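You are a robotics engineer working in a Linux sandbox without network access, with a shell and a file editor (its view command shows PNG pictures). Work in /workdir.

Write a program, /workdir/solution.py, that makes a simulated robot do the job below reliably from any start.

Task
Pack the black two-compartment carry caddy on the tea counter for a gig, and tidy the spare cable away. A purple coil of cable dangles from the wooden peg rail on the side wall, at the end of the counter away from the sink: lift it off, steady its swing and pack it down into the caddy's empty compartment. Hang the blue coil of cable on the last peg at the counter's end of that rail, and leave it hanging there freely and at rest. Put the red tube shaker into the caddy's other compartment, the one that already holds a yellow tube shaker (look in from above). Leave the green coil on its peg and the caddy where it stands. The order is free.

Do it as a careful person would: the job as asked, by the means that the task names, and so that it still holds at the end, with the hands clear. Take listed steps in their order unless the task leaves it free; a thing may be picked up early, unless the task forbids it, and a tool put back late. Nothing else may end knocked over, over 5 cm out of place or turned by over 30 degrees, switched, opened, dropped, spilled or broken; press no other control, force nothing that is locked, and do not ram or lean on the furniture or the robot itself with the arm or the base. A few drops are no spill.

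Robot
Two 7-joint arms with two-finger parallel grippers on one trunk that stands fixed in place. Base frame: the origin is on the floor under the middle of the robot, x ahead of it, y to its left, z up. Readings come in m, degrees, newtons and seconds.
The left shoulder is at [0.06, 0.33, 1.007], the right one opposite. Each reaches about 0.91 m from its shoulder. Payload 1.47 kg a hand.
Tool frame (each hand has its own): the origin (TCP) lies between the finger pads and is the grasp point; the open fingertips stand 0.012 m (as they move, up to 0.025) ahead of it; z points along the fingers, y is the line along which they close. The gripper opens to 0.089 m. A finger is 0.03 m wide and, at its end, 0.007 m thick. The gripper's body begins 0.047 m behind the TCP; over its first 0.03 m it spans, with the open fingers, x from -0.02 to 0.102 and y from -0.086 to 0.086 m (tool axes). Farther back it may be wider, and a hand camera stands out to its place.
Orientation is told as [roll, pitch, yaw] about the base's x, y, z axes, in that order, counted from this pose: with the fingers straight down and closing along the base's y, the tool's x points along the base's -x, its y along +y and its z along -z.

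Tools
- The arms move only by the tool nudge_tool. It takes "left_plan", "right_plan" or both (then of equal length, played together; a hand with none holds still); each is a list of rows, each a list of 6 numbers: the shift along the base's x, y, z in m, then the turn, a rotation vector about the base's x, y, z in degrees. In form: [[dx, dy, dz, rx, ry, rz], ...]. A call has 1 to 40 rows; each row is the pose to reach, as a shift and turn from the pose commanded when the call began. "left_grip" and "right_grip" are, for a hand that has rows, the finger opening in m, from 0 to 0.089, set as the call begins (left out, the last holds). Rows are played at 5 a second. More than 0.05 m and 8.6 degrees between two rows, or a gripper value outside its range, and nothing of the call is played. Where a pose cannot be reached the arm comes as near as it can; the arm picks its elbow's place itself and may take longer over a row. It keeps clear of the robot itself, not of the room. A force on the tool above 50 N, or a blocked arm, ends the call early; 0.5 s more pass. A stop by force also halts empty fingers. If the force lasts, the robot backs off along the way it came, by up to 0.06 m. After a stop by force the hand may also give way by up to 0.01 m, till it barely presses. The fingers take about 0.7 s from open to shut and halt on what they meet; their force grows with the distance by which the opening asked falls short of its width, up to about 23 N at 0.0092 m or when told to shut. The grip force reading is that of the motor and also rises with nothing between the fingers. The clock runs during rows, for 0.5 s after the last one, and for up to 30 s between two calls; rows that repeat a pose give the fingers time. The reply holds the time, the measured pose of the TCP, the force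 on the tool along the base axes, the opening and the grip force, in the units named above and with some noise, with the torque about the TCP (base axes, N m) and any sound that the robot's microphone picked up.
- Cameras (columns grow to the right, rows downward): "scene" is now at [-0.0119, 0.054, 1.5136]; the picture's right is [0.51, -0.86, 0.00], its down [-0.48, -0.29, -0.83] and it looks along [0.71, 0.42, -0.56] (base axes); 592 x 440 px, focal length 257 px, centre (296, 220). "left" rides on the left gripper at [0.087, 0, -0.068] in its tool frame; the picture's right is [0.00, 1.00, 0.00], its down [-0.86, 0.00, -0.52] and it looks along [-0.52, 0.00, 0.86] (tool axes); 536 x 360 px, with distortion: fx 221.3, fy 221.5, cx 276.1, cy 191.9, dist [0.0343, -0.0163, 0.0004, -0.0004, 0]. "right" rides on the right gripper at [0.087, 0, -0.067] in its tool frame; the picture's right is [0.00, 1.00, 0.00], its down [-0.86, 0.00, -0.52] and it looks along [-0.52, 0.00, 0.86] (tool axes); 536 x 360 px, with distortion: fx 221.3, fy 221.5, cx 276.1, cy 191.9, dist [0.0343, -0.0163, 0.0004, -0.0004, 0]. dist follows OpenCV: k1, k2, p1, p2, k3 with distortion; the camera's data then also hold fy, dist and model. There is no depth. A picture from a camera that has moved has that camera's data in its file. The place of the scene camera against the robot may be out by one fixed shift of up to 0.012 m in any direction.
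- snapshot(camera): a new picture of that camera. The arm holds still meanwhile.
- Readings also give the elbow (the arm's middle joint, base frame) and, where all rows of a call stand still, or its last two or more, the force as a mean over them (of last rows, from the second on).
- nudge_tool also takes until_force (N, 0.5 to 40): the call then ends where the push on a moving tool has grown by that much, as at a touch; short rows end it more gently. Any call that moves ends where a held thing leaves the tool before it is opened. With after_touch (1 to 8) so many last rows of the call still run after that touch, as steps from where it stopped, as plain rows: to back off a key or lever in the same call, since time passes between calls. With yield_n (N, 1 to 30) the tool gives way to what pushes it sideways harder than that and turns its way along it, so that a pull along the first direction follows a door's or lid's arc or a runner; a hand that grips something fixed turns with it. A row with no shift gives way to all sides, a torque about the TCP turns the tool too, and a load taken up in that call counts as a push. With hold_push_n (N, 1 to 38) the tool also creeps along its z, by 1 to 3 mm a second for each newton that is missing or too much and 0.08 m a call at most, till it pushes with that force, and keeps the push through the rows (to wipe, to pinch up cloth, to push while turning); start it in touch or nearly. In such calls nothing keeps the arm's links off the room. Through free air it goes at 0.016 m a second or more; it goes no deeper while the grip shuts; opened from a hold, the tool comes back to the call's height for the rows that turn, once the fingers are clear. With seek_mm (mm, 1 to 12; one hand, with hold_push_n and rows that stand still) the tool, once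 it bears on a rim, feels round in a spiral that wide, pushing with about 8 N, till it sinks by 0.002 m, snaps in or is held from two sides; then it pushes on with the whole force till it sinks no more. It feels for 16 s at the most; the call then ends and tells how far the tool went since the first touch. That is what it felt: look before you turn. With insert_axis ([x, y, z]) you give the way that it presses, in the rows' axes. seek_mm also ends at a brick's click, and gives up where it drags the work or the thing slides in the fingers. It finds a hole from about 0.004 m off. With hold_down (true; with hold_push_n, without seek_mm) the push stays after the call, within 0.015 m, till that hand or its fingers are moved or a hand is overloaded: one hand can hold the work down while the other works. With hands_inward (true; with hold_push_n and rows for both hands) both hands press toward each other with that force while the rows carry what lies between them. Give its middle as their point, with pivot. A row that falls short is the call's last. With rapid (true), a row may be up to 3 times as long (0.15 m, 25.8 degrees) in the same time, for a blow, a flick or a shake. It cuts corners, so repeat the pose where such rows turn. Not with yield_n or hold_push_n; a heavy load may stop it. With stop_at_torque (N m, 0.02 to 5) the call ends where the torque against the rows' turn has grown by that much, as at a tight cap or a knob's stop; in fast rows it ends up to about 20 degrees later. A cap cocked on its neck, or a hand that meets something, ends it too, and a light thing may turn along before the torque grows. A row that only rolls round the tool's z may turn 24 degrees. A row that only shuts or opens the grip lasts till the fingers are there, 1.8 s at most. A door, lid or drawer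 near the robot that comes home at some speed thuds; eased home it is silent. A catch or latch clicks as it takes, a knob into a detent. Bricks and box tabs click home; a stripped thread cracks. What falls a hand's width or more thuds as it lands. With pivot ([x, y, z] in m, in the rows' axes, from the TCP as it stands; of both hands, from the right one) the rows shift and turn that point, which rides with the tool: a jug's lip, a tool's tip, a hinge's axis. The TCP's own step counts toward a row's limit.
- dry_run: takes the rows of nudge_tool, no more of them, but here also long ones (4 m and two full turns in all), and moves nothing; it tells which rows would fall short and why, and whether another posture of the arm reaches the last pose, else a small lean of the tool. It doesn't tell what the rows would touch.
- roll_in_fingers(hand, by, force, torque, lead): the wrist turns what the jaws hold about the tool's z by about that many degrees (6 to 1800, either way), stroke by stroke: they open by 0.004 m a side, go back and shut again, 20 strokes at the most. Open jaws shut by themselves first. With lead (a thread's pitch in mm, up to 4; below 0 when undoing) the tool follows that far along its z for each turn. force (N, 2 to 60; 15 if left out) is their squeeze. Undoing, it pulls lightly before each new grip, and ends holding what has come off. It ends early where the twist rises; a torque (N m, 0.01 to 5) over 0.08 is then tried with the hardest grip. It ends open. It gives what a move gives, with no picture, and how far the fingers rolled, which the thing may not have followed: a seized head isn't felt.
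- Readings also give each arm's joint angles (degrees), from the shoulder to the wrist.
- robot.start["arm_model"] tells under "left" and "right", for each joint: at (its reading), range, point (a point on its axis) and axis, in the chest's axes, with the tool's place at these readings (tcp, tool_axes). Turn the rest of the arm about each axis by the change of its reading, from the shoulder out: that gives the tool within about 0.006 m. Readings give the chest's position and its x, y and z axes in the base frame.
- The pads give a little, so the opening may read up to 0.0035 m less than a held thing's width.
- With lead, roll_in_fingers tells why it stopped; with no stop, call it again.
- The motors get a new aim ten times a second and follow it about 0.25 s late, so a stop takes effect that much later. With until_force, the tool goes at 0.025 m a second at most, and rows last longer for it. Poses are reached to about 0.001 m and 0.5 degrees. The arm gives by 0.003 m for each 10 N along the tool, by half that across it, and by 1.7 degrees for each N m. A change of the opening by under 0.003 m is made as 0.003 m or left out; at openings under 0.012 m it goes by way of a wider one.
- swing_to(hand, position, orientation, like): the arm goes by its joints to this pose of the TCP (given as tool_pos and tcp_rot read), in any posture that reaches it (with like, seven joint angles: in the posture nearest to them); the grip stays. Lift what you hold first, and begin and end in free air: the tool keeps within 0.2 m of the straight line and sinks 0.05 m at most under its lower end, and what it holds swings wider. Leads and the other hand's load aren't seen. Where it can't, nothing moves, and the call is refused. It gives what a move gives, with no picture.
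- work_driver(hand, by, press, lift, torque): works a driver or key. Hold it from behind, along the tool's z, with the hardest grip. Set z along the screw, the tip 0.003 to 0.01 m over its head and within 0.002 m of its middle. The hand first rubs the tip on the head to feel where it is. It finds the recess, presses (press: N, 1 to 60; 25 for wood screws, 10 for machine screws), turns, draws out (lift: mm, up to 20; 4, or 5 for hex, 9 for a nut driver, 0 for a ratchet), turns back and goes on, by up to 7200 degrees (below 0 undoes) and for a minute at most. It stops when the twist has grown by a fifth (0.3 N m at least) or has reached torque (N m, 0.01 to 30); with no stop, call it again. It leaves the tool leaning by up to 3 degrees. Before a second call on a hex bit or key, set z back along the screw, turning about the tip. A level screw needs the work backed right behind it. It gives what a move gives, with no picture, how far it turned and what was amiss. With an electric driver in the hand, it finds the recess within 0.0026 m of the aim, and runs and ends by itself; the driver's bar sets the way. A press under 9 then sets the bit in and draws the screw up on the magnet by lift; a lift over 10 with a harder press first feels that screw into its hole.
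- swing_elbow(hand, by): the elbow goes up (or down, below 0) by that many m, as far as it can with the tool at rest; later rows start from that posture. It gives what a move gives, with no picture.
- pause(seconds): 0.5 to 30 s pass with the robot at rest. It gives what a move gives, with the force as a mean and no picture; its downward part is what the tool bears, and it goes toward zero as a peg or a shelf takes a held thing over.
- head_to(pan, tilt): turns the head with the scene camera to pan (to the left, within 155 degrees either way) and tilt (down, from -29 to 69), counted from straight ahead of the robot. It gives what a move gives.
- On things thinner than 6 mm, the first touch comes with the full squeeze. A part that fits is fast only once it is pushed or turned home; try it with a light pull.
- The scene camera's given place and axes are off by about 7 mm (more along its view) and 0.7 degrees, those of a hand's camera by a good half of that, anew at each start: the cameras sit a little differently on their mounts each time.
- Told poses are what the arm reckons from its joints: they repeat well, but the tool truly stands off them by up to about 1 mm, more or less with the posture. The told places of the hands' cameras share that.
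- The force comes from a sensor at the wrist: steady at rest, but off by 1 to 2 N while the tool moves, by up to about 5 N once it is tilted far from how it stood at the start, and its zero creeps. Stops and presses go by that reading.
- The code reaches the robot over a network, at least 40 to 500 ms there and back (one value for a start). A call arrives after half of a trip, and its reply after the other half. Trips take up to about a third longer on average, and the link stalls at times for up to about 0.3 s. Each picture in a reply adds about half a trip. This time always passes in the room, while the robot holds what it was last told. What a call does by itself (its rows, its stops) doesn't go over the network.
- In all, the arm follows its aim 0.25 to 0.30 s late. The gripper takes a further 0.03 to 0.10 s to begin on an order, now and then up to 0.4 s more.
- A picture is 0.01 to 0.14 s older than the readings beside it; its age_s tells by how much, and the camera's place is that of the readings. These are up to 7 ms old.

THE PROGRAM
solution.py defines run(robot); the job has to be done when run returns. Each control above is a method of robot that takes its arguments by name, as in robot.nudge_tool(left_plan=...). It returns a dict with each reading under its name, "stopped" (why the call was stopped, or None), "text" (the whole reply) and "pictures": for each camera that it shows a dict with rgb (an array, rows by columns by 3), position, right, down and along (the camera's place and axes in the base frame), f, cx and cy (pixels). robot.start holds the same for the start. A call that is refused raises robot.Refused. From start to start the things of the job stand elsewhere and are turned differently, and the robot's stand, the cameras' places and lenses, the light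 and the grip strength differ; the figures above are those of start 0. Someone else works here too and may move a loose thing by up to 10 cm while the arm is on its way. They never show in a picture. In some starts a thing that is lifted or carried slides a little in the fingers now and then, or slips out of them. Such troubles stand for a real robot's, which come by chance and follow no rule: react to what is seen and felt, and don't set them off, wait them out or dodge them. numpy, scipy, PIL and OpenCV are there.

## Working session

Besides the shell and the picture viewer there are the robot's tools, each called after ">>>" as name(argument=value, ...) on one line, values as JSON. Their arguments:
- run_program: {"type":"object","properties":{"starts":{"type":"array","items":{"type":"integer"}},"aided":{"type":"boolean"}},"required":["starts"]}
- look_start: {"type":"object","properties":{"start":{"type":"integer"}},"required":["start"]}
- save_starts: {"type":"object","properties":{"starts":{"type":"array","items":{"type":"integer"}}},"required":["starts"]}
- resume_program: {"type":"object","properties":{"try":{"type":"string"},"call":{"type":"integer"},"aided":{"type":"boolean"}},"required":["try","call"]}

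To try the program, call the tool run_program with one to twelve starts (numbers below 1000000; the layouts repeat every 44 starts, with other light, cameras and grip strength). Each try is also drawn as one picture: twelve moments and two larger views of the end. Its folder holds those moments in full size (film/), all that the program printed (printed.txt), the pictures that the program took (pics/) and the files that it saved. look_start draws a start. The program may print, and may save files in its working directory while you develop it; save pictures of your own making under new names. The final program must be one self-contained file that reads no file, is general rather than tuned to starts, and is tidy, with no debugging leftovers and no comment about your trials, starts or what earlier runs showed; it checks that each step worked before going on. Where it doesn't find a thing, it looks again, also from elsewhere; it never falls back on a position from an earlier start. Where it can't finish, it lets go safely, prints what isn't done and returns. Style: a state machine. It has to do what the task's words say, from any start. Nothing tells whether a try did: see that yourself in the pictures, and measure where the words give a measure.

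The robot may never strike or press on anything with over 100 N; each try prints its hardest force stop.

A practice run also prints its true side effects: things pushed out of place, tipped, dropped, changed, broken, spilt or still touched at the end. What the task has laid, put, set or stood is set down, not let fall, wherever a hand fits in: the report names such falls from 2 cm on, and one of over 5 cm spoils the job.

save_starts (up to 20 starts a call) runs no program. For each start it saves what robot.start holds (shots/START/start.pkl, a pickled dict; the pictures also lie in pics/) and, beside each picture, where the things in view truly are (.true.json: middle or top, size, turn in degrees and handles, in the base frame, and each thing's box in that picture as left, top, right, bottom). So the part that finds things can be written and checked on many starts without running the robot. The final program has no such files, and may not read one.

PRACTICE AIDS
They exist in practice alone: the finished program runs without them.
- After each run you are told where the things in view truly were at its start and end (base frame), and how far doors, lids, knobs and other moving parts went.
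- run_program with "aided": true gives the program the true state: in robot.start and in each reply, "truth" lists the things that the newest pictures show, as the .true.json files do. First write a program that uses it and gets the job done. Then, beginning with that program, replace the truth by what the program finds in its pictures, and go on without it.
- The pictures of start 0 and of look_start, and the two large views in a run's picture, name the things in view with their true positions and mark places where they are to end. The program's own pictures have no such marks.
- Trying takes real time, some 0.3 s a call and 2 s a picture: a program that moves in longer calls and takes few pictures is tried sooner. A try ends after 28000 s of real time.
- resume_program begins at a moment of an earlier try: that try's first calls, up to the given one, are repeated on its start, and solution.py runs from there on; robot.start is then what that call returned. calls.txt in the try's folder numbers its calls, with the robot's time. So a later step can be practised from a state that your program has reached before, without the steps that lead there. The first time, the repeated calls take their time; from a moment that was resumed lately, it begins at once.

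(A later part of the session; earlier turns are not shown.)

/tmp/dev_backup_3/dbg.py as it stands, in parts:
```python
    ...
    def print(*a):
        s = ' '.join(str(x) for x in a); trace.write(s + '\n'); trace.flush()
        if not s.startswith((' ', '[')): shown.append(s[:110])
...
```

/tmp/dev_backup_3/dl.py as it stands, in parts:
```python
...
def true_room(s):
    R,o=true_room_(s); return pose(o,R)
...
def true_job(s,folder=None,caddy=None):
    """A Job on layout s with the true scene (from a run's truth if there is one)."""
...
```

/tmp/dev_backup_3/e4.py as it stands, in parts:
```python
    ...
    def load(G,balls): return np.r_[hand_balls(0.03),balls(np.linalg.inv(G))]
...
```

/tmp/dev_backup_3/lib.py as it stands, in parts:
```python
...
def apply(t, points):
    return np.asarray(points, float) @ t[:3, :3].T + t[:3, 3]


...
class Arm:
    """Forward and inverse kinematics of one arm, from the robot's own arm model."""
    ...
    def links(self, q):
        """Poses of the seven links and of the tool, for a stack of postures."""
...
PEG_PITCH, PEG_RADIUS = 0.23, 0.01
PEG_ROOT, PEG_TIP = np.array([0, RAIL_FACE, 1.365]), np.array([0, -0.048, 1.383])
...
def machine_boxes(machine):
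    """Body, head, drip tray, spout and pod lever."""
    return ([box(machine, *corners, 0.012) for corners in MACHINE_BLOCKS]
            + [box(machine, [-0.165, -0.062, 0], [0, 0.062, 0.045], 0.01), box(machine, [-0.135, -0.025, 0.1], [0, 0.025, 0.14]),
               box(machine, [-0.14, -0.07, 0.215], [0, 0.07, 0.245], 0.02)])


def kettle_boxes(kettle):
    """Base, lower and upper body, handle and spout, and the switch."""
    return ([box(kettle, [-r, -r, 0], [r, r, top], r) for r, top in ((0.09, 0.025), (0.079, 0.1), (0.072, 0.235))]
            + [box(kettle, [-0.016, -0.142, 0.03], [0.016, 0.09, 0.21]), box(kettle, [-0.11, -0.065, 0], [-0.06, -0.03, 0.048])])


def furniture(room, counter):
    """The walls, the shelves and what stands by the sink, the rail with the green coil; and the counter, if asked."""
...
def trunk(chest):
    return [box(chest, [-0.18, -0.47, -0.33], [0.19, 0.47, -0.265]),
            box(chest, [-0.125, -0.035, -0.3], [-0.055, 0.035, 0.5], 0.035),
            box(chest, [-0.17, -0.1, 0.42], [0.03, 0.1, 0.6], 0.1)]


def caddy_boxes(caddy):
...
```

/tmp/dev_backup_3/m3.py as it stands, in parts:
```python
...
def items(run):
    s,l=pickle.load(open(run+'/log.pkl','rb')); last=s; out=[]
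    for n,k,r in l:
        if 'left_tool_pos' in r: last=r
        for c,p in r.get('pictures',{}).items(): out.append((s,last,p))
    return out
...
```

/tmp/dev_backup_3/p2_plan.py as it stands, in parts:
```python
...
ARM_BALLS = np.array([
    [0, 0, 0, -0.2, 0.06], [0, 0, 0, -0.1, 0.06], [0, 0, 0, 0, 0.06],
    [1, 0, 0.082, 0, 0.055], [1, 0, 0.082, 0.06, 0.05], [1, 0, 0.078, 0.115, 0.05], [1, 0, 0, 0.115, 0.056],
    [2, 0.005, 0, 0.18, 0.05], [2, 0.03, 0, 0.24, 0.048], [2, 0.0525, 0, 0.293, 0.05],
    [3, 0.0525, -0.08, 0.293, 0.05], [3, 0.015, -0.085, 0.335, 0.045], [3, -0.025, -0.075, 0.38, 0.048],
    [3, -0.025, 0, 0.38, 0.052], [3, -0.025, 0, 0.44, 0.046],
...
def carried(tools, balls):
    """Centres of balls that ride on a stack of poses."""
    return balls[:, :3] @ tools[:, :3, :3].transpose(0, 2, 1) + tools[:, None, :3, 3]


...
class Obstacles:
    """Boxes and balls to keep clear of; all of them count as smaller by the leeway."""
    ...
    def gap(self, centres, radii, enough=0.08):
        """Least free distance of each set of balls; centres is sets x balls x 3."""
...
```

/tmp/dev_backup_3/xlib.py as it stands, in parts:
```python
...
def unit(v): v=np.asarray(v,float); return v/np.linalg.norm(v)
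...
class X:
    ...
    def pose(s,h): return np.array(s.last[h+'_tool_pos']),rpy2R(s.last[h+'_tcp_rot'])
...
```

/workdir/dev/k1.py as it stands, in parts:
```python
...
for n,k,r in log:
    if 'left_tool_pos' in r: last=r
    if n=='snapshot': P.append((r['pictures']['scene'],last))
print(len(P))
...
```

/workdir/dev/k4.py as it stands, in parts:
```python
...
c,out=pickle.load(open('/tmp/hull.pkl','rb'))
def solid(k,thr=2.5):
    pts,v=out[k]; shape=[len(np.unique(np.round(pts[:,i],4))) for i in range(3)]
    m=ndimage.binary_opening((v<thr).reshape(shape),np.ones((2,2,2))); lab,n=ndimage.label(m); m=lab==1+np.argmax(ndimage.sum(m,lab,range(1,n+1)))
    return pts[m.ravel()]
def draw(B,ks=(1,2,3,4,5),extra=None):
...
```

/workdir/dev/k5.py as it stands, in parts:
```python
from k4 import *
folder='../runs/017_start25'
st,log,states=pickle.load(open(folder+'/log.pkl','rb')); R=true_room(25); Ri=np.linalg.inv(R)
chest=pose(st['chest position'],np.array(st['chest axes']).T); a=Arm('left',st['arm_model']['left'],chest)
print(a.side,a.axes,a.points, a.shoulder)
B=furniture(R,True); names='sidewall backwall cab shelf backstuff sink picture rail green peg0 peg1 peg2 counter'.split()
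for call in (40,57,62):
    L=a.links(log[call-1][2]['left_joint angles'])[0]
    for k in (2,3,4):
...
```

View /tmp/m.png

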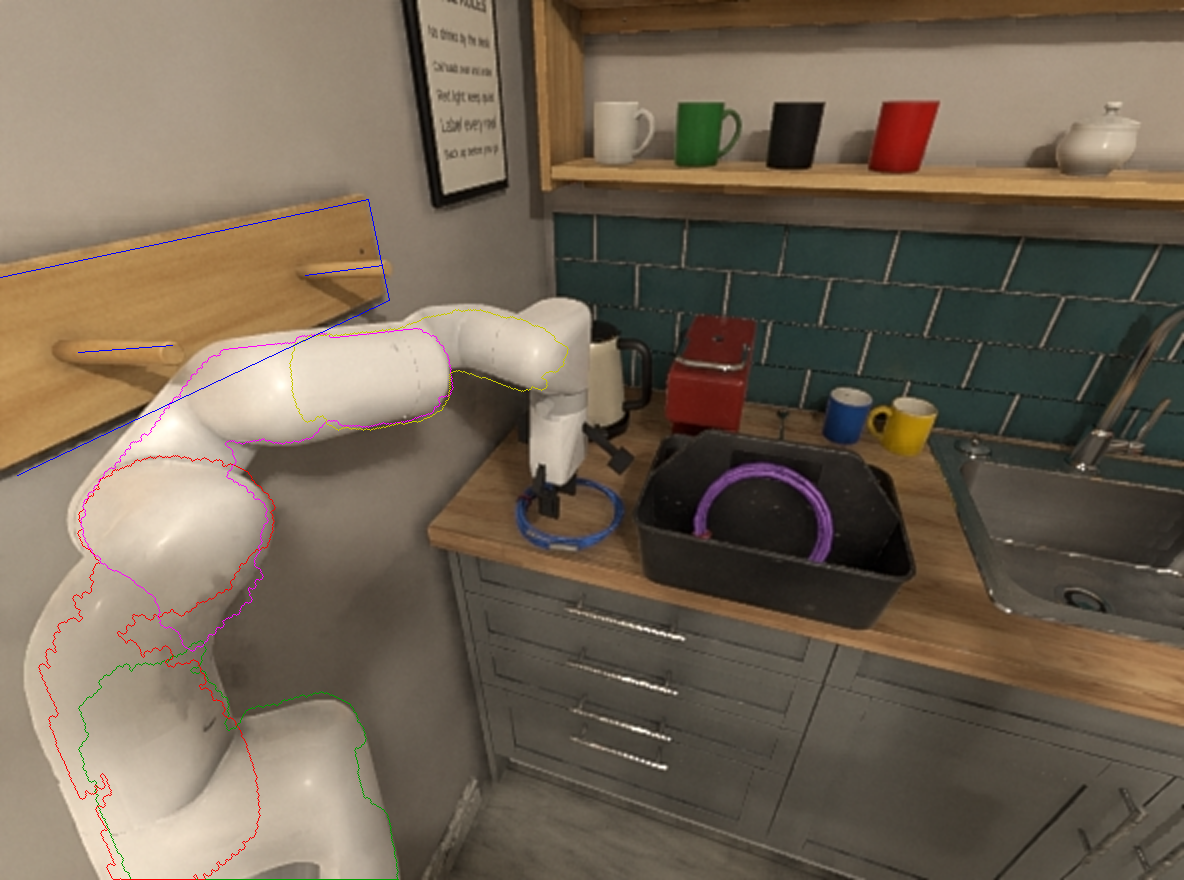

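```bash
cd /workdir/dev && cat > k6.py <<'E'
from k4 import *
folder='../runs/017_start25'
st,log,states=pickle.load(open(folder+'/log.pkl','rb')); R=true_room(25); Ri=np.linalg.inv(R)
chest=pose(st['chest position'],np.array(st['chest axes']).T); a=Arm('left',st['arm_model']['left'],chest)
B=furniture(R,True); names='sidewall backwall cab shelf backstuff sink picture rail green peg0 peg1 peg2 counter'.split()
S={k:solid(k)*[1,a.side,1] for k in (2,3,4)}
def near(q):
    L=a.links(q)[0]; o=[]
    for k in (3,4):
        W=apply(L[k],S[k])
        for b,nm in zip(B,names):
            d=Obstacles([b]).gap(W[:,None],np.zeros(1),0.2).min()
            if d<0.05: o.append('%d:%s %.0f'%(k,nm,1000*d))
    return o
for call in (39,40,44,45,47,48,52,53,54,56,57,61,62,66,67,69,70):
    n,k,r=log[call-1]
    if n=='snapshot': continue
    prev=[x[2] for x in log[:call-1] if 'left_tool_pos' in x[2]][-1]
    print(call,n,len(k.get('left_plan',[])),np.round(k.get('left_plan',[[0]])[-1],3),'dt %.1f'%(r['t']-prev['t']),np.round(np.subtract(r['left_tool_pos'],prev['left_tool_pos']),3),r['left_joint angles'],near(r['left_joint angles']),[l for l in r['text'].split('\n') if 'leant' in l])
print(log[39][2]['text'][600:])
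E
python k6.py
```

```text
39 nudge_tool 20 [ -0.005   0.25   -0.006 -30.975  -2.121  84.238] dt 9.5 [-0.005  0.25  -0.006] [-15.9, 21.5, 50.2, 74.7, -43.7, 109.2, -91.7] [] []
40 nudge_tool 11 [  0.027   0.026  -0.089 -31.069 -10.243  27.703] dt 3.7 [ 0.03   0.005 -0.091] [-36.9, 19.1, 52.5, 90.2, -17.3, 80.3, -76.2] ['3:rail 39', '3:peg1 29'] ['the left forearm leant on something, up to 59 N']
44 nudge_tool 4 [0. 0. 0. 0. 0. 0.] dt 7.1 [0. 0. 0.] [-37.0, 19.1, 52.5, 90.3, -17.2, 80.2, -76.3] ['3:rail 38', '3:peg1 29'] []
45 nudge_tool 3 [ 0.006  0.018  0.002 -2.353 -1.521  3.48 ] dt 3.3 [0.006 0.014 0.001] [-39.4, 18.6, 51.9, 90.8, -14.8, 78.3, -76.4] ['3:sidewall 46', '3:rail 32', '3:green 43', '3:peg1 24'] ['the left forearm leant on something, up to 20 N']
47 nudge_tool 7 [-0.     0.003 -0.059 -0.103 -0.399  0.413] dt 6.1 [ 0.     0.007 -0.057] [-40.4, 19.2, 50.4, 99.6, -15.6, 68.2, -75.6] ['3:sidewall 40', '3:rail 28', '3:green 40', '3:peg1 40'] ['the left forearm leant on something, up to 20 N']
48 nudge_tool 6 [-0.    -0.004 -0.037  0.3    0.3   -0.488] dt 2.2 [-0.    -0.003 -0.037] [-38.9, 21.4, 48.9, 103.2, -18.1, 63.5, -73.9] ['3:sidewall 36', '3:rail 28', '3:green 46'] []
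52 nudge_tool 5 [ 0.001  0.     0.036 -0.099  0.2    0.013] dt 1.6 [ 0.001 -0.     0.036] [-39.2, 19.2, 49.7, 99.5, -15.8, 68.4, -75.5] ['3:sidewall 42', '3:rail 30', '3:green 42', '3:peg1 42'] []
53 nudge_tool 6 [-0.     0.     0.059 -0.099  0.2    0.013] dt 1.9 [-0.    -0.     0.057] [-38.3, 18.0, 50.0, 91.0, -13.7, 78.0, -77.0] ['3:sidewall 48', '3:rail 33', '3:green 42', '3:peg1 23'] ['the left forearm leant on something, up to 14 N']
54 nudge_tool 4 [0. 0. 0. 0. 0. 0.] dt 1.4 [ 0. -0.  0.] [-38.3, 18.0, 50.0, 91.0, -13.7, 78.0, -77.0] ['3:sidewall 48', '3:rail 33', '3:green 42', '3:peg1 23'] ['the left forearm leant on something, up to 14 N']
56 nudge_tool 16 [ -0.014  -0.068   0.011  -7.948  26.304 -60.139] dt 4.1 [-0.014 -0.067  0.012] [-24.5, 9.2, 49.0, 106.9, -50.9, 78.6, -113.9] ['3:peg1 36'] []
57 nudge_tool 15 [  0.024   0.022   0.017 -43.959  -4.198  46.891] dt 3.5 [0.021 0.018 0.014] [-35.2, 16.9, 47.5, 88.8, -19.1, 81.4, -98.0] ['3:rail 40', '3:green 44', '3:peg1 19', '4:peg0 39'] ['the left forearm leant on something, up to 15 N']
61 nudge_tool 4 [0. 0. 0. 0. 0. 0.] dt 7.8 [0. 0. 0.] [-35.2, 17.0, 47.5, 88.8, -19.0, 81.4, -98.0] ['3:rail 40', '3:green 44', '3:peg1 19', '4:peg0 39'] ['the left forearm leant on something, up to 6 N']
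62 nudge_tool 4 [ 0.006  0.006 -0.014 -6.583 -0.4    7.072] dt 4.4 [ 0.01  -0.009 -0.014] [-34.1, 19.8, 46.8, 87.8, -17.7, 80.0, -94.4] ['3:sidewall 50', '3:rail 36', '3:peg1 31'] ['the left forearm leant on something, up to 47 N']
66 nudge_tool 4 [0. 0. 0. 0. 0. 0.] dt 7.5 [0. 0. 0.] [-34.2, 19.7, 46.8, 87.9, -17.7, 79.9, -94.4] ['3:sidewall 50', '3:rail 36', '3:peg1 31'] []
67 nudge_tool 3 [-0.004  0.016  0.    -3.279 -0.459  3.675] dt 3.4 [-0.004  0.012 -0.006] [-37.8, 18.1, 46.6, 90.6, -13.1, 77.5, -95.0] ['3:sidewall 46', '3:rail 29', '3:green 38', '3:peg1 23'] ['the left forearm leant on something, up to 37 N']
69 nudge_tool 7 [-0.     0.004 -0.054  0.28  -0.491  0.215] dt 6.0 [ 0.     0.008 -0.048] [-38.5, 18.5, 45.4, 98.2, -14.2, 68.7, -94.6] ['3:sidewall 42', '3:rail 26', '3:green 35', '3:peg1 37'] ['the left forearm leant on something, up to 39 N']
70 nudge_tool 6 [-0.    -0.004 -0.041 -0.089  0.438 -0.086] dt 2.4 [-0.001 -0.004 -0.041] [-37.4, 20.9, 44.2, 102.1, -16.0, 63.6, -92.9] ['3:sidewall 37', '3:rail 24', '3:green 43'] []
ow a turn about the tool's z of: [120.0, -260.0]
the left forearm leant on something, up to 59 N
chest position: [-0.0001, 0.0001, 1.007]
chest axes: [[1.0, 0.0, 0.0], [0.0, 1.0, -0.0001], [0.0, 0.0001, 1.0]]
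head pan, tilt: [17.6, 31.6]
hardest press of base, trunk or arm so far: 58 N
stops so far: 1
stopped in row 11 (left hand): the arm was blocked (forearm on something outside); the commanded pose is now the measured one
```

```bash
cd /workdir/dev && cat > k7.py <<'E'
import glob,pickle,re,sys,collections
for f in sorted(glob.glob('../runs/%s*/log.pkl'%(sys.argv[1] if len(sys.argv)>1 else '0'))):
    d=pickle.load(open(f,'rb')); log=d[1]; ev=[]
    for i,(n,k,r) in enumerate(log):
        for l in r.get('text','').split('\n'):
            if 'leant' in l or 'sound' in l or 'heard' in l: ev.append((i+1,re.sub('the |leant on |, up to','',l)[:60]))
    if ev: print(f.split('/')[2],len(ev),ev[:4])
E
python k7.py; python - <<'E'
import pickle
d=pickle.load(open('/workdir/runs/017_start25/log.pkl','rb')); print(list(d[1][44][2].keys()))
E
cat > k8.py <<'E'
from k4 import *
from scipy.spatial import ConvexHull
folder='../runs/017_start25'
st,log,states=pickle.load(open(folder+'/log.pkl','rb')); R=true_room(25); Ri=np.linalg.inv(R)
chest=pose(st['chest position'],np.array(st['chest axes']).T); a=Arm('left',st['arm_model']['left'],chest)
P=solid(3); own=P[((P[:,2]>0.332)&(P[:,2]<0.465))|(P[:,1]<-0.045)]; H=ConvexHull(own).equations
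for call in (40,45,53,54,57,61,62,66,67):
    L=a.links(log[call-1][2]['left_joint angles'])[0]
    W=apply(np.linalg.inv(L[3])@R,np.linspace(PEG_ROOT,PEG_TIP,30)-PEG_PITCH*X)*[1,a.side,1]
    d=(W@H[:,:3].T+H[:,3]).max(axis=1); print(call,W[-1],W[0],'hull dist of axis %.3f at %d'%(d.min(),d.argmin()))
E
python k8.py
```

```text
005_start1 3 [(15, 'right forearm something 20 N'), (17, 'right forearm something 40 N'), (19, 'right forearm something 39 N')]
012_start1 2 [(91, 'right wrist something 6 N'), (93, 'right wrist something 8 N')]
013_start40 2 [(104, 'heard: thud'), (120, 'heard: thud')]
014_start51 1 [(81, 'heard: thud, thud')]
014_start56 1 [(53, 'heard: thud, thud')]
016_start16 2 [(91, 'heard: thud'), (92, 'heard: thud')]
017_start25 12 [(40, 'left forearm something 59 N'), (45, 'left forearm something 20 N'), (47, 'left forearm something 20 N'), (53, 'left forearm something 14 N')]
['stopped', 'text', 't', 'left_tool_pos', 'left_tcp_rot', 'left_ft_force', 'left_torque', 'left_opening', 'left_grasp_force', 'left_joint angles', 'left_elbow', 'right_tool_pos', 'right_tcp_rot', 'right_ft_force', 'right_torque', 'right_opening', 'right_grasp_force', 'right_joint angles', 'right_elbow', "left joints allow a turn about the tool's z of", 'the left forearm leant on something, up to 20 N', 'chest position', 'chest axes', 'head pan, tilt', 'hardest press of base, trunk or arm so far', 'stops so far', 'truth', 'pictures']
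40 [-0.072 -0.017  0.312] [-0.075 -0.118  0.285] hull dist of axis 0.037 at 29
45 [-0.071 -0.012  0.318] [-0.075 -0.114  0.297] hull dist of axis 0.033 at 29
53 [-0.071 -0.016  0.319] [-0.073 -0.119  0.299] hull dist of axis 0.032 at 29
54 [-0.071 -0.016  0.319] [-0.073 -0.119  0.299] hull dist of axis 0.032 at 29
57 [-0.069 -0.027  0.323] [-0.07  -0.129  0.303] hull dist of axis 0.028 at 29
61 [-0.069 -0.026  0.323] [-0.07  -0.129  0.303] hull dist of axis 0.028 at 29
62 [-0.073 -0.014  0.309] [-0.076 -0.116  0.288] hull dist of axis 0.040 at 29
66 [-0.073 -0.014  0.31 ] [-0.076 -0.116  0.289] hull dist of axis 0.039 at 29
67 [-0.071 -0.012  0.319] [-0.073 -0.116  0.305] hull dist of axis 0.032 at 29
```

```bash
cd /workdir/dev && cat > k9.py <<'E'
from k4 import *
import glob
names='sidewall backwall cab shelf backstuff sink picture rail green peg0 peg1 peg2 counter'.split()
S={k:solid(k) for k in (1,2,3,4,5)}
S[1]=S[1][S[1][:,2]<0.16]; S[2]=S[2][(S[2][:,1]>-0.04)&(S[2][:,2]>0.16)]; S[3]=S[3][((S[3][:,2]>0.332)&(S[3][:,2]<0.465))|(S[3][:,1]<-0.045)]
S[4]=S[4][(S[4][:,2]>0.465)&((S[4][:,2]<0.58)|(S[4][:,1]<-0.035))]; S[5]=S[5][(S[5][:,2]<0.715)&(S[5][:,1]>-0.04)]
from scipy.spatial import ConvexHull
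for k in S:
    H=ConvexHull(S[k]).equations; S[k]=S[k][(S[k]@H[:,:3].T+H[:,3]).max(axis=1)>-0.005][::2]
pickle.dump(S,open('/tmp/links.pkl','wb'))
rows=[]
for f in sorted(glob.glob('../runs/0*/log.pkl')):
    s=int(f.split('start')[1].split('/')[0])%44
    if s==41 or '018' in f: continue
    d=pickle.load(open(f,'rb')); st,log=d[:2]; R=true_room(s); B=furniture(R,True)
    chest=pose(st['chest position'],np.array(st['chest axes']).T)
    for h in ('left','right'):
        a=Arm(h,st['arm_model'][h],chest); rs=[(i+1,r) for i,(n,k,r) in enumerate(log) if 'left_tool_pos' in r and n!='snapshot']
        if not rs: continue
        L=a.links(np.array([r[h+'_joint angles'] for _,r in rs]))
        for k in S:
            W=carried(L[:,k],S[k]*[1,a.side,1])
            for b,nm in zip(B,names):
                if nm not in('sidewall','rail','peg0','peg1','peg2','counter'): continue
                g=Obstacles([b]).gap(W,np.zeros(W.shape[1]),0.06)
                for (c,r),x in zip(rs,g):
                    lean=h+' '+'' in r['text'] and any('leant' in l and h in l for l in r['text'].split('\n'))
                    if x<0.03 or (lean and x<0.05): rows.append((lean,k,nm,round(1000*float(x)),f.split('/')[2],c))
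import collections
D=collections.defaultdict(list)
for r in rows: D[r[:3]].append(r[3:])
for k in sorted(D): print(k,len(D[k]),sorted(D[k])[:4])
E
python k9.py
```

```text
(False, 2, 'sidewall') 1 [(29, '017_start93', 264)]
(False, 3, 'peg1') 28 [(19, '014_start52', 84), (21, '014_start52', 83), (25, '014_start55', 40), (26, '017_start25', 75)]
(False, 3, 'peg2') 3 [(27, '013_start10', 52), (30, '013_start10', 53), (30, '013_start10', 54)]
(False, 3, 'rail') 6 [(25, '017_start25', 70), (25, '017_start25', 72), (25, '017_start25', 74), (28, '017_start25', 48)]
(False, 3, 'sidewall') 3 [(22, '017_start93', 118), (23, '017_start93', 115), (23, '017_start93', 116)]
(False, 4, 'peg0') 2 [(28, '013_start10', 95), (29, '014_start52', 83)]
(False, 4, 'rail') 696 [(25, '010_start28', 1), (25, '010_start28', 2), (25, '010_start28', 5), (25, '010_start28', 6)]
(False, 5, 'sidewall') 3 [(27, '016_start14', 77), (28, '016_start14', 78), (29, '016_start14', 70)]
(True, 3, 'peg1') 11 [(19, '017_start25', 57), (19, '017_start25', 58), (19, '017_start25', 61), (23, '017_start25', 53)]
(True, 3, 'rail') 11 [(26, '017_start25', 69), (28, '017_start25', 47), (29, '017_start25', 67), (32, '017_start25', 45)]
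(True, 3, 'sidewall') 7 [(40, '017_start25', 47), (42, '017_start25', 69), (46, '017_start25', 45), (46, '017_start25', 67)]
(True, 4, 'peg0') 3 [(39, '017_start25', 57), (39, '017_start25', 58), (39, '017_start25', 61)]
```

```bash
cd /workdir/dev && cat > k10.py <<'E'
from dl import *
S=pickle.load(open('/tmp/links.pkl','rb'))
for f,calls in (('../runs/012_start1',(89,90,91,92,93,94)),('../runs/005_start1',(14,15,16,17,18,19))):
    d=pickle.load(open(f+'/log.pkl','rb')); st,log=d[:2]; R=true_room(1); J=true_job(1); sc=J.scene
    chest=pose(st['chest position'],np.array(st['chest axes']).T); a=Arm('right',st['arm_model']['right'],chest)
    groups=dict(furn=furniture(R,True),caddy=caddy_boxes(sc.caddy),machine=machine_boxes(sc.machine),kettle=kettle_boxes(sc.kettle),trunk=trunk(chest))
    for c in calls:
        n,k,r=log[c-1]
        if 'right_tool_pos' not in r: continue
        L=a.links(r['right_joint angles']); o=[]
        for k in S:
            W=carried(L[:,k],S[k])[0]
            for nm,b in groups.items():
                g=Obstacles(b).gap(W[:,None],np.zeros(1),0.1)
                if g.min()<0.06: o.append('%d:%s %.0f at %s room %s'%(k,nm,1000*g.min(),S[k][g.argmin()],apply(np.linalg.inv(R),W[g.argmin()])))
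        print(f[8:],c,n,apply(np.linalg.inv(R),r['right_tool_pos']),o,[l[-22:] for l in r['text'].split('\n') if 'leant' in l])
E
python k10.py
```

```text
012_start1 90 nudge_tool [ 0.374 -0.073  1.017] ['5:caddy 24 at [-0.018  0.05   0.633] room [ 0.158 -0.226  1.049]'] []
012_start1 91 nudge_tool [ 0.406 -0.065  1.01 ] ['3:caddy 58 at [0.009 0.016 0.461] room [ 0.063 -0.319  1.083]', '4:caddy 44 at [-0.015  0.039  0.492] room [ 0.089 -0.303  1.073]', '5:caddy 19 at [-0.014  0.046  0.625] room [ 0.18  -0.22   1.034]'] ['n something, up to 6 N']
012_start1 93 nudge_tool [ 0.407 -0.065  1.008] ['3:caddy 57 at [0.009 0.016 0.461] room [ 0.063 -0.318  1.082]', '4:caddy 43 at [-0.015  0.039  0.492] room [ 0.088 -0.302  1.072]', '5:caddy 20 at [-0.014  0.046  0.625] room [ 0.18  -0.218  1.033]'] ['n something, up to 8 N']
012_start1 94 nudge_tool [ 0.407 -0.064  1.027] ['4:caddy 54 at [-0.015  0.039  0.492] room [ 0.088 -0.303  1.083]', '5:caddy 28 at [-0.014  0.046  0.625] room [ 0.179 -0.217  1.047]'] []
005_start1 14 nudge_tool [ 0.054 -0.198  1.242] [] []
005_start1 15 nudge_tool [ 0.003 -0.127  1.251] ['2:caddy -3 at [ 0.029 -0.036  0.304] room [ 0.087 -0.573  1.019]', '3:caddy -3 at [ 0.045 -0.052  0.253] room [ 0.09  -0.569  0.997]'] [' something, up to 20 N']
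005_start1 17 nudge_tool [ 0.062 -0.101  1.275] ['2:caddy -3 at [ 0.021 -0.04   0.32 ] room [ 0.086 -0.536  1.023]', '3:caddy -3 at [ 0.001 -0.092  0.293] room [ 0.088 -0.478  1.011]'] [' something, up to 40 N']
005_start1 19 nudge_tool [-0.145 -0.056  1.271] [] [' something, up to 39 N']
```

```bash
cd /workdir/dev && cat > k11.py <<'E'
from k4 import *
from scipy.spatial import ConvexHull
def own(k,thr):
    P=solid(k,thr); x,y,z=P.T
    keep={1:(z<0.16)&((z>0.06)|(y>0.045)),2:(y>-0.04)&(z>0.16)&(x<0.1),3:(((z>0.332)&(z<0.465))|(y<-0.045))&(x<0.1),4:(z>0.465)&((z<0.56)|(y<-0.035)),5:(z<0.715)&(y>-0.04)&(x>-0.145)}[k]
    return P[keep]
def hull_points(P):
    H=ConvexHull(P); T=P[H.simplices]; out=[]
    for t in T:
        n=int(max(np.linalg.norm(t-np.roll(t,1,0),axis=1))/0.006)+1
        for i in range(n+1):
            for j in range(n+1-i): out.append((i*t[0]+j*t[1]+(n-i-j)*t[2])/n)
    return np.unique(np.round(np.array(out)/0.003),axis=0)*0.003
if __name__=='__main__':
    HP={k:hull_points(own(k,7)) for k in (1,2,3,4,5)}; pickle.dump((HP,{k:own(k,7) for k in HP}),open('/tmp/hp.pkl','wb'))
    for f,s,h,calls in (('../runs/012_start1',1,'right',(90,91,93,94)),('../runs/017_start25',25,'left',(53,57,61,66,67,70)),('../runs/014_start52',8,'left',(83,84))):
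        d=pickle.load(open(f+'/log.pkl','rb')); st,log=d[:2]; R=true_room(s); sc=true_job(s).scene
        chest=pose(st['chest position'],np.array(st['chest axes']).T); a=Arm(h,st['arm_model'][h],chest)
        groups=dict(furn=furniture(R,True),caddy=caddy_boxes(sc.caddy))
        for c in calls:
            n,k,r=log[c-1]; L=a.links(r[h+'_joint angles']); o=[]
            for k in HP:
                W=carried(L[:,k],HP[k]*[1,a.side,1])[0]
                for nm,b in groups.items():
                    g=Obstacles(b).gap(W[:,None],np.zeros(1),0.1)
                    if g.min()<0.03: o.append('%d:%s %.0f at %s'%(k,nm,1000*g.min(),HP[k][g.argmin()]))
            print(f[8:],c,o,[l[-6:] for l in r['text'].split('\n') if 'leant' in l])
    draw(ARM_BALLS,extra={k:own(k,7) for k in HP})
E
python k11.py
```

```text
012_start1 90 ['5:caddy 15 at [-0.006  0.054  0.651]'] []
012_start1 91 ['5:caddy 3 at [0.003 0.051 0.624]'] ['to 6 N']
012_start1 93 ['5:caddy 3 at [0.003 0.051 0.624]'] ['to 8 N']
012_start1 94 ['5:caddy 13 at [-0.     0.054  0.636]'] []
017_start25 53 ['3:furn 17 at [-0.051 -0.018  0.336]'] ['o 14 N']
017_start25 57 ['3:furn 13 at [-0.051 -0.03   0.336]'] ['o 15 N']
017_start25 61 ['3:furn 13 at [-0.051 -0.03   0.336]'] ['to 6 N']
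017_start25 66 ['3:furn 24 at [-0.048 -0.018  0.333]'] []
017_start25 67 ['3:furn 17 at [-0.051 -0.015  0.336]'] ['o 37 N']
017_start25 70 ['3:furn 21 at [-0.024 -0.102  0.33 ]'] []
014_start52 83 ['3:furn 12 at [-0.036 -0.081  0.321]', '4:furn 25 at [-0.009 -0.081  0.552]'] []
014_start52 84 ['3:furn 15 at [-0.015 -0.105  0.33 ]'] []
```

View /tmp/m.png

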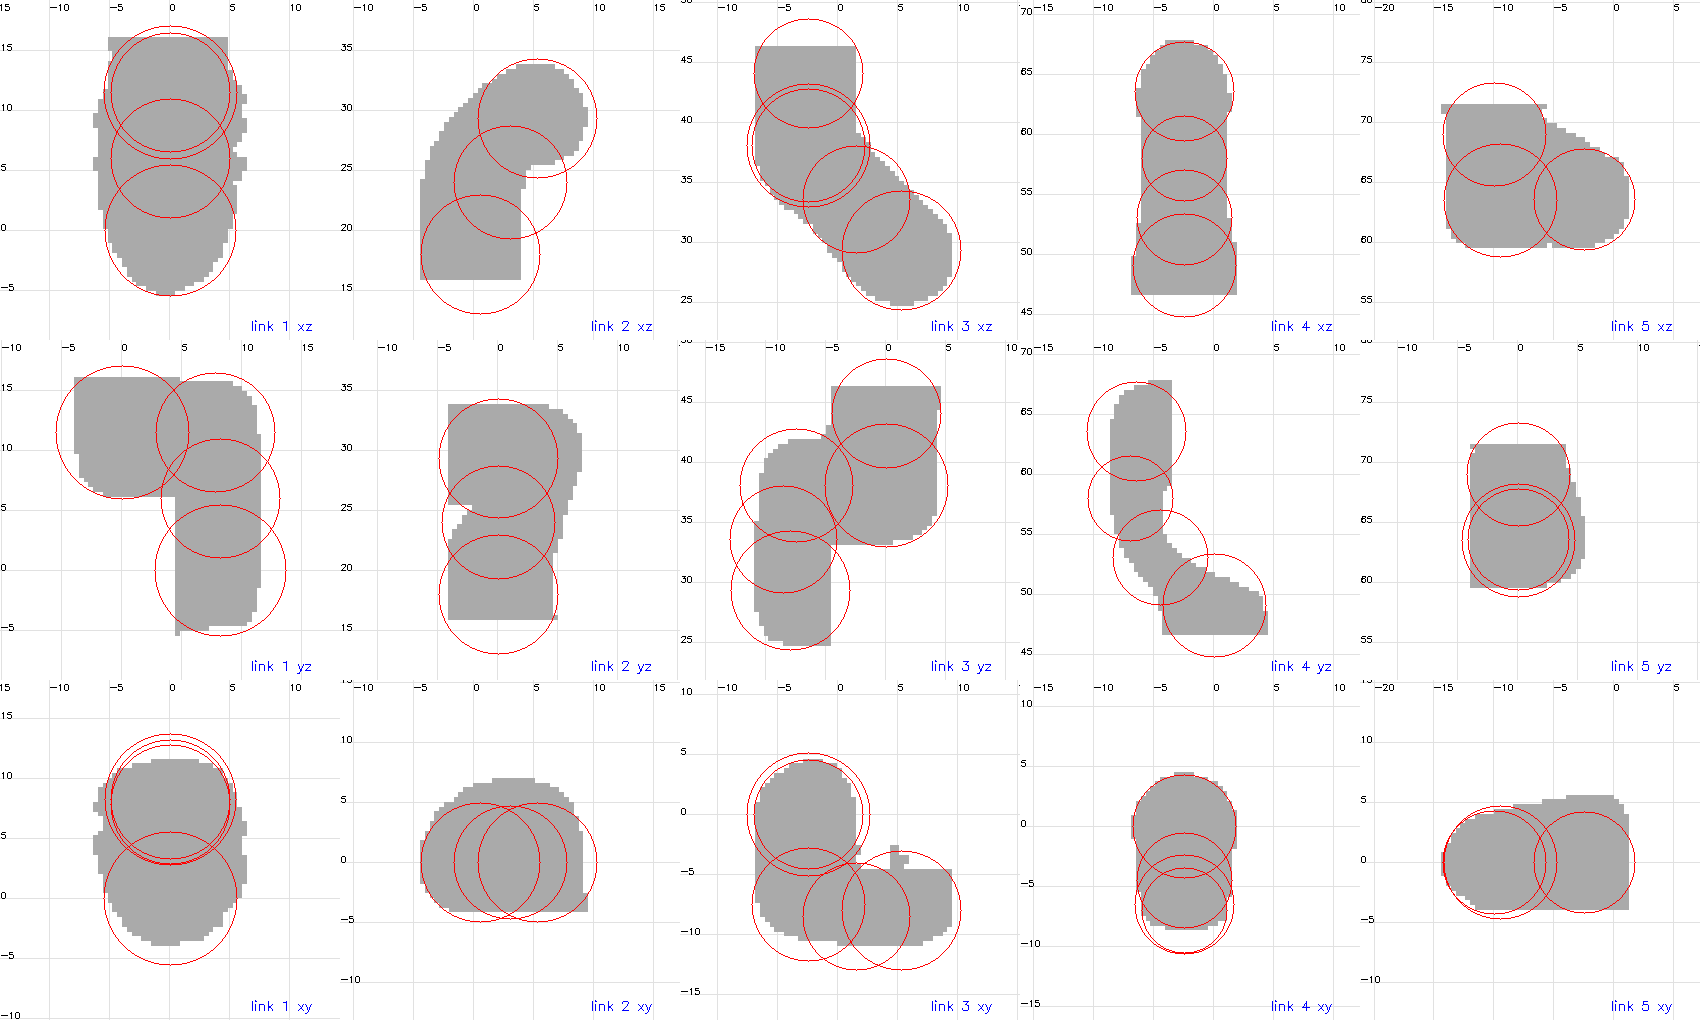

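```bash
cd /workdir/dev && cat > k12.py <<'E'
from k11 import *
HP,OWN=pickle.load(open('/tmp/hp.pkl','rb'))
init={1:[[0,0.075,0,0.06],[0,0.075,0.06,0.055],[0,0.07,0.11,0.058],[0,0,0.11,0.06]],
2:[[0,0,0.18,0.05],[0,0.01,0.235,0.05],[0.02,0.02,0.28,0.05],[0.0525,0.025,0.293,0.052],[0.0525,-0.02,0.293,0.048]],
3:[[0.0525,-0.075,0.293,0.052],[0.012,-0.07,0.33,0.05],[-0.025,-0.065,0.378,0.052],[-0.025,-0.005,0.375,0.053],[-0.025,0,0.435,0.05]],
4:[[-0.025,0,0.485,0.048],[-0.025,-0.035,0.535,0.045],[-0.025,-0.052,0.59,0.042],[-0.025,-0.055,0.638,0.044]],
5:[[-0.025,0.015,0.6355,0.05],[-0.025,-0.015,0.6355,0.045],[-0.095,0,0.635,0.05],[-0.1,0,0.69,0.046],[-0.06,0.01,0.655,0.045]]}
D=unit(np.random.default_rng(0).normal(size=(600,3))); res=[]
for k,b in init.items():
    P=OWN[k]; x,y,z=P.T
    shape=ndimage
    hp=HP[k]; h=(hp@D.T).max(axis=0)
    # surface of the carved shape; cut faces are covered by the neighbours
    cut={1:z>0.14,2:(z<0.175)|(y<-0.025),3:(z>0.45)|((y>-0.055)&(z<0.33)),4:(z<0.478)|((y>-0.045)&(z>0.59)),5:(z>0.70)|(y<-0.028)}[k]; P=P[~cut][::2]
    def f(v):
        B=v.reshape(-1,4); d=(np.linalg.norm(P[:,None]-B[:,:3],axis=2)-B[:,3]).min(axis=1); o=np.maximum((B[:,:3]@D.T+B[:,3:]).max(axis=0)-h,0)
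        return 1e6*(40*np.mean(np.maximum(d+0.001,0)**2)*10+np.mean(o**2))
    r=optimize.minimize(f,np.ravel(b),method='L-BFGS-B',options=dict(eps=1e-5,maxiter=150)); B=np.round(r.x.reshape(-1,4),3)
    d=(np.linalg.norm(P[:,None]-B[:,:3],axis=2)-B[:,3]).min(axis=1); dh=(np.linalg.norm(hp[:,None]-B[:,:3],axis=2)-B[:,3]).min(axis=1); o=(B[:,:3]@D.T+B[:,3:]).max(axis=0)-h
    print(k,'uncovered %.1f hull %.1f out max %.1f mean %.1f'%(1000*d.max(),1000*dh.max(),1000*o.max(),1000*o.mean())); print(B.tolist()); res+=[[k,*x] for x in B]
draw(np.array(res),extra=OWN)
E
python k12.py
```

```text
1 uncovered 2.8 hull 15.4 out max 10.9 mean 0.3
[[-0.002, 0.068, 0.002, 0.057], [-0.002, 0.059, 0.055, 0.069], [0.001, 0.06, 0.099, 0.064], [-0.001, 0.021, 0.105, 0.067]]
2 uncovered 1.3 hull 22.4 out max 9.9 mean -2.4
[[-0.002, 0.002, 0.199, 0.049], [0.008, 0.01, 0.239, 0.054], [0.02, 0.021, 0.272, 0.052], [0.041, 0.026, 0.294, 0.049], [0.048, -0.002, 0.296, 0.048]]
3 uncovered 1.3 hull 16.7 out max 10.0 mean -0.1
[[0.051, -0.069, 0.294, 0.049], [0.016, -0.06, 0.332, 0.059], [-0.017, -0.057, 0.373, 0.056], [-0.018, -0.01, 0.378, 0.056], [-0.023, -0.001, 0.423, 0.052]]
4 uncovered 1.2 hull 7.7 out max 14.9 mean 0.7
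[[-0.024, -0.001, 0.5, 0.048], [-0.025, -0.032, 0.542, 0.05], [-0.023, -0.046, 0.586, 0.05], [-0.025, -0.051, 0.632, 0.044]]
5 uncovered 1.1 hull 11.7 out max 11.2 mean -0.5
[[-0.032, 0.014, 0.637, 0.051], [-0.029, -0.003, 0.638, 0.048], [-0.093, -0.001, 0.634, 0.049], [-0.098, 0.0, 0.677, 0.047], [-0.067, 0.008, 0.661, 0.049]]
```

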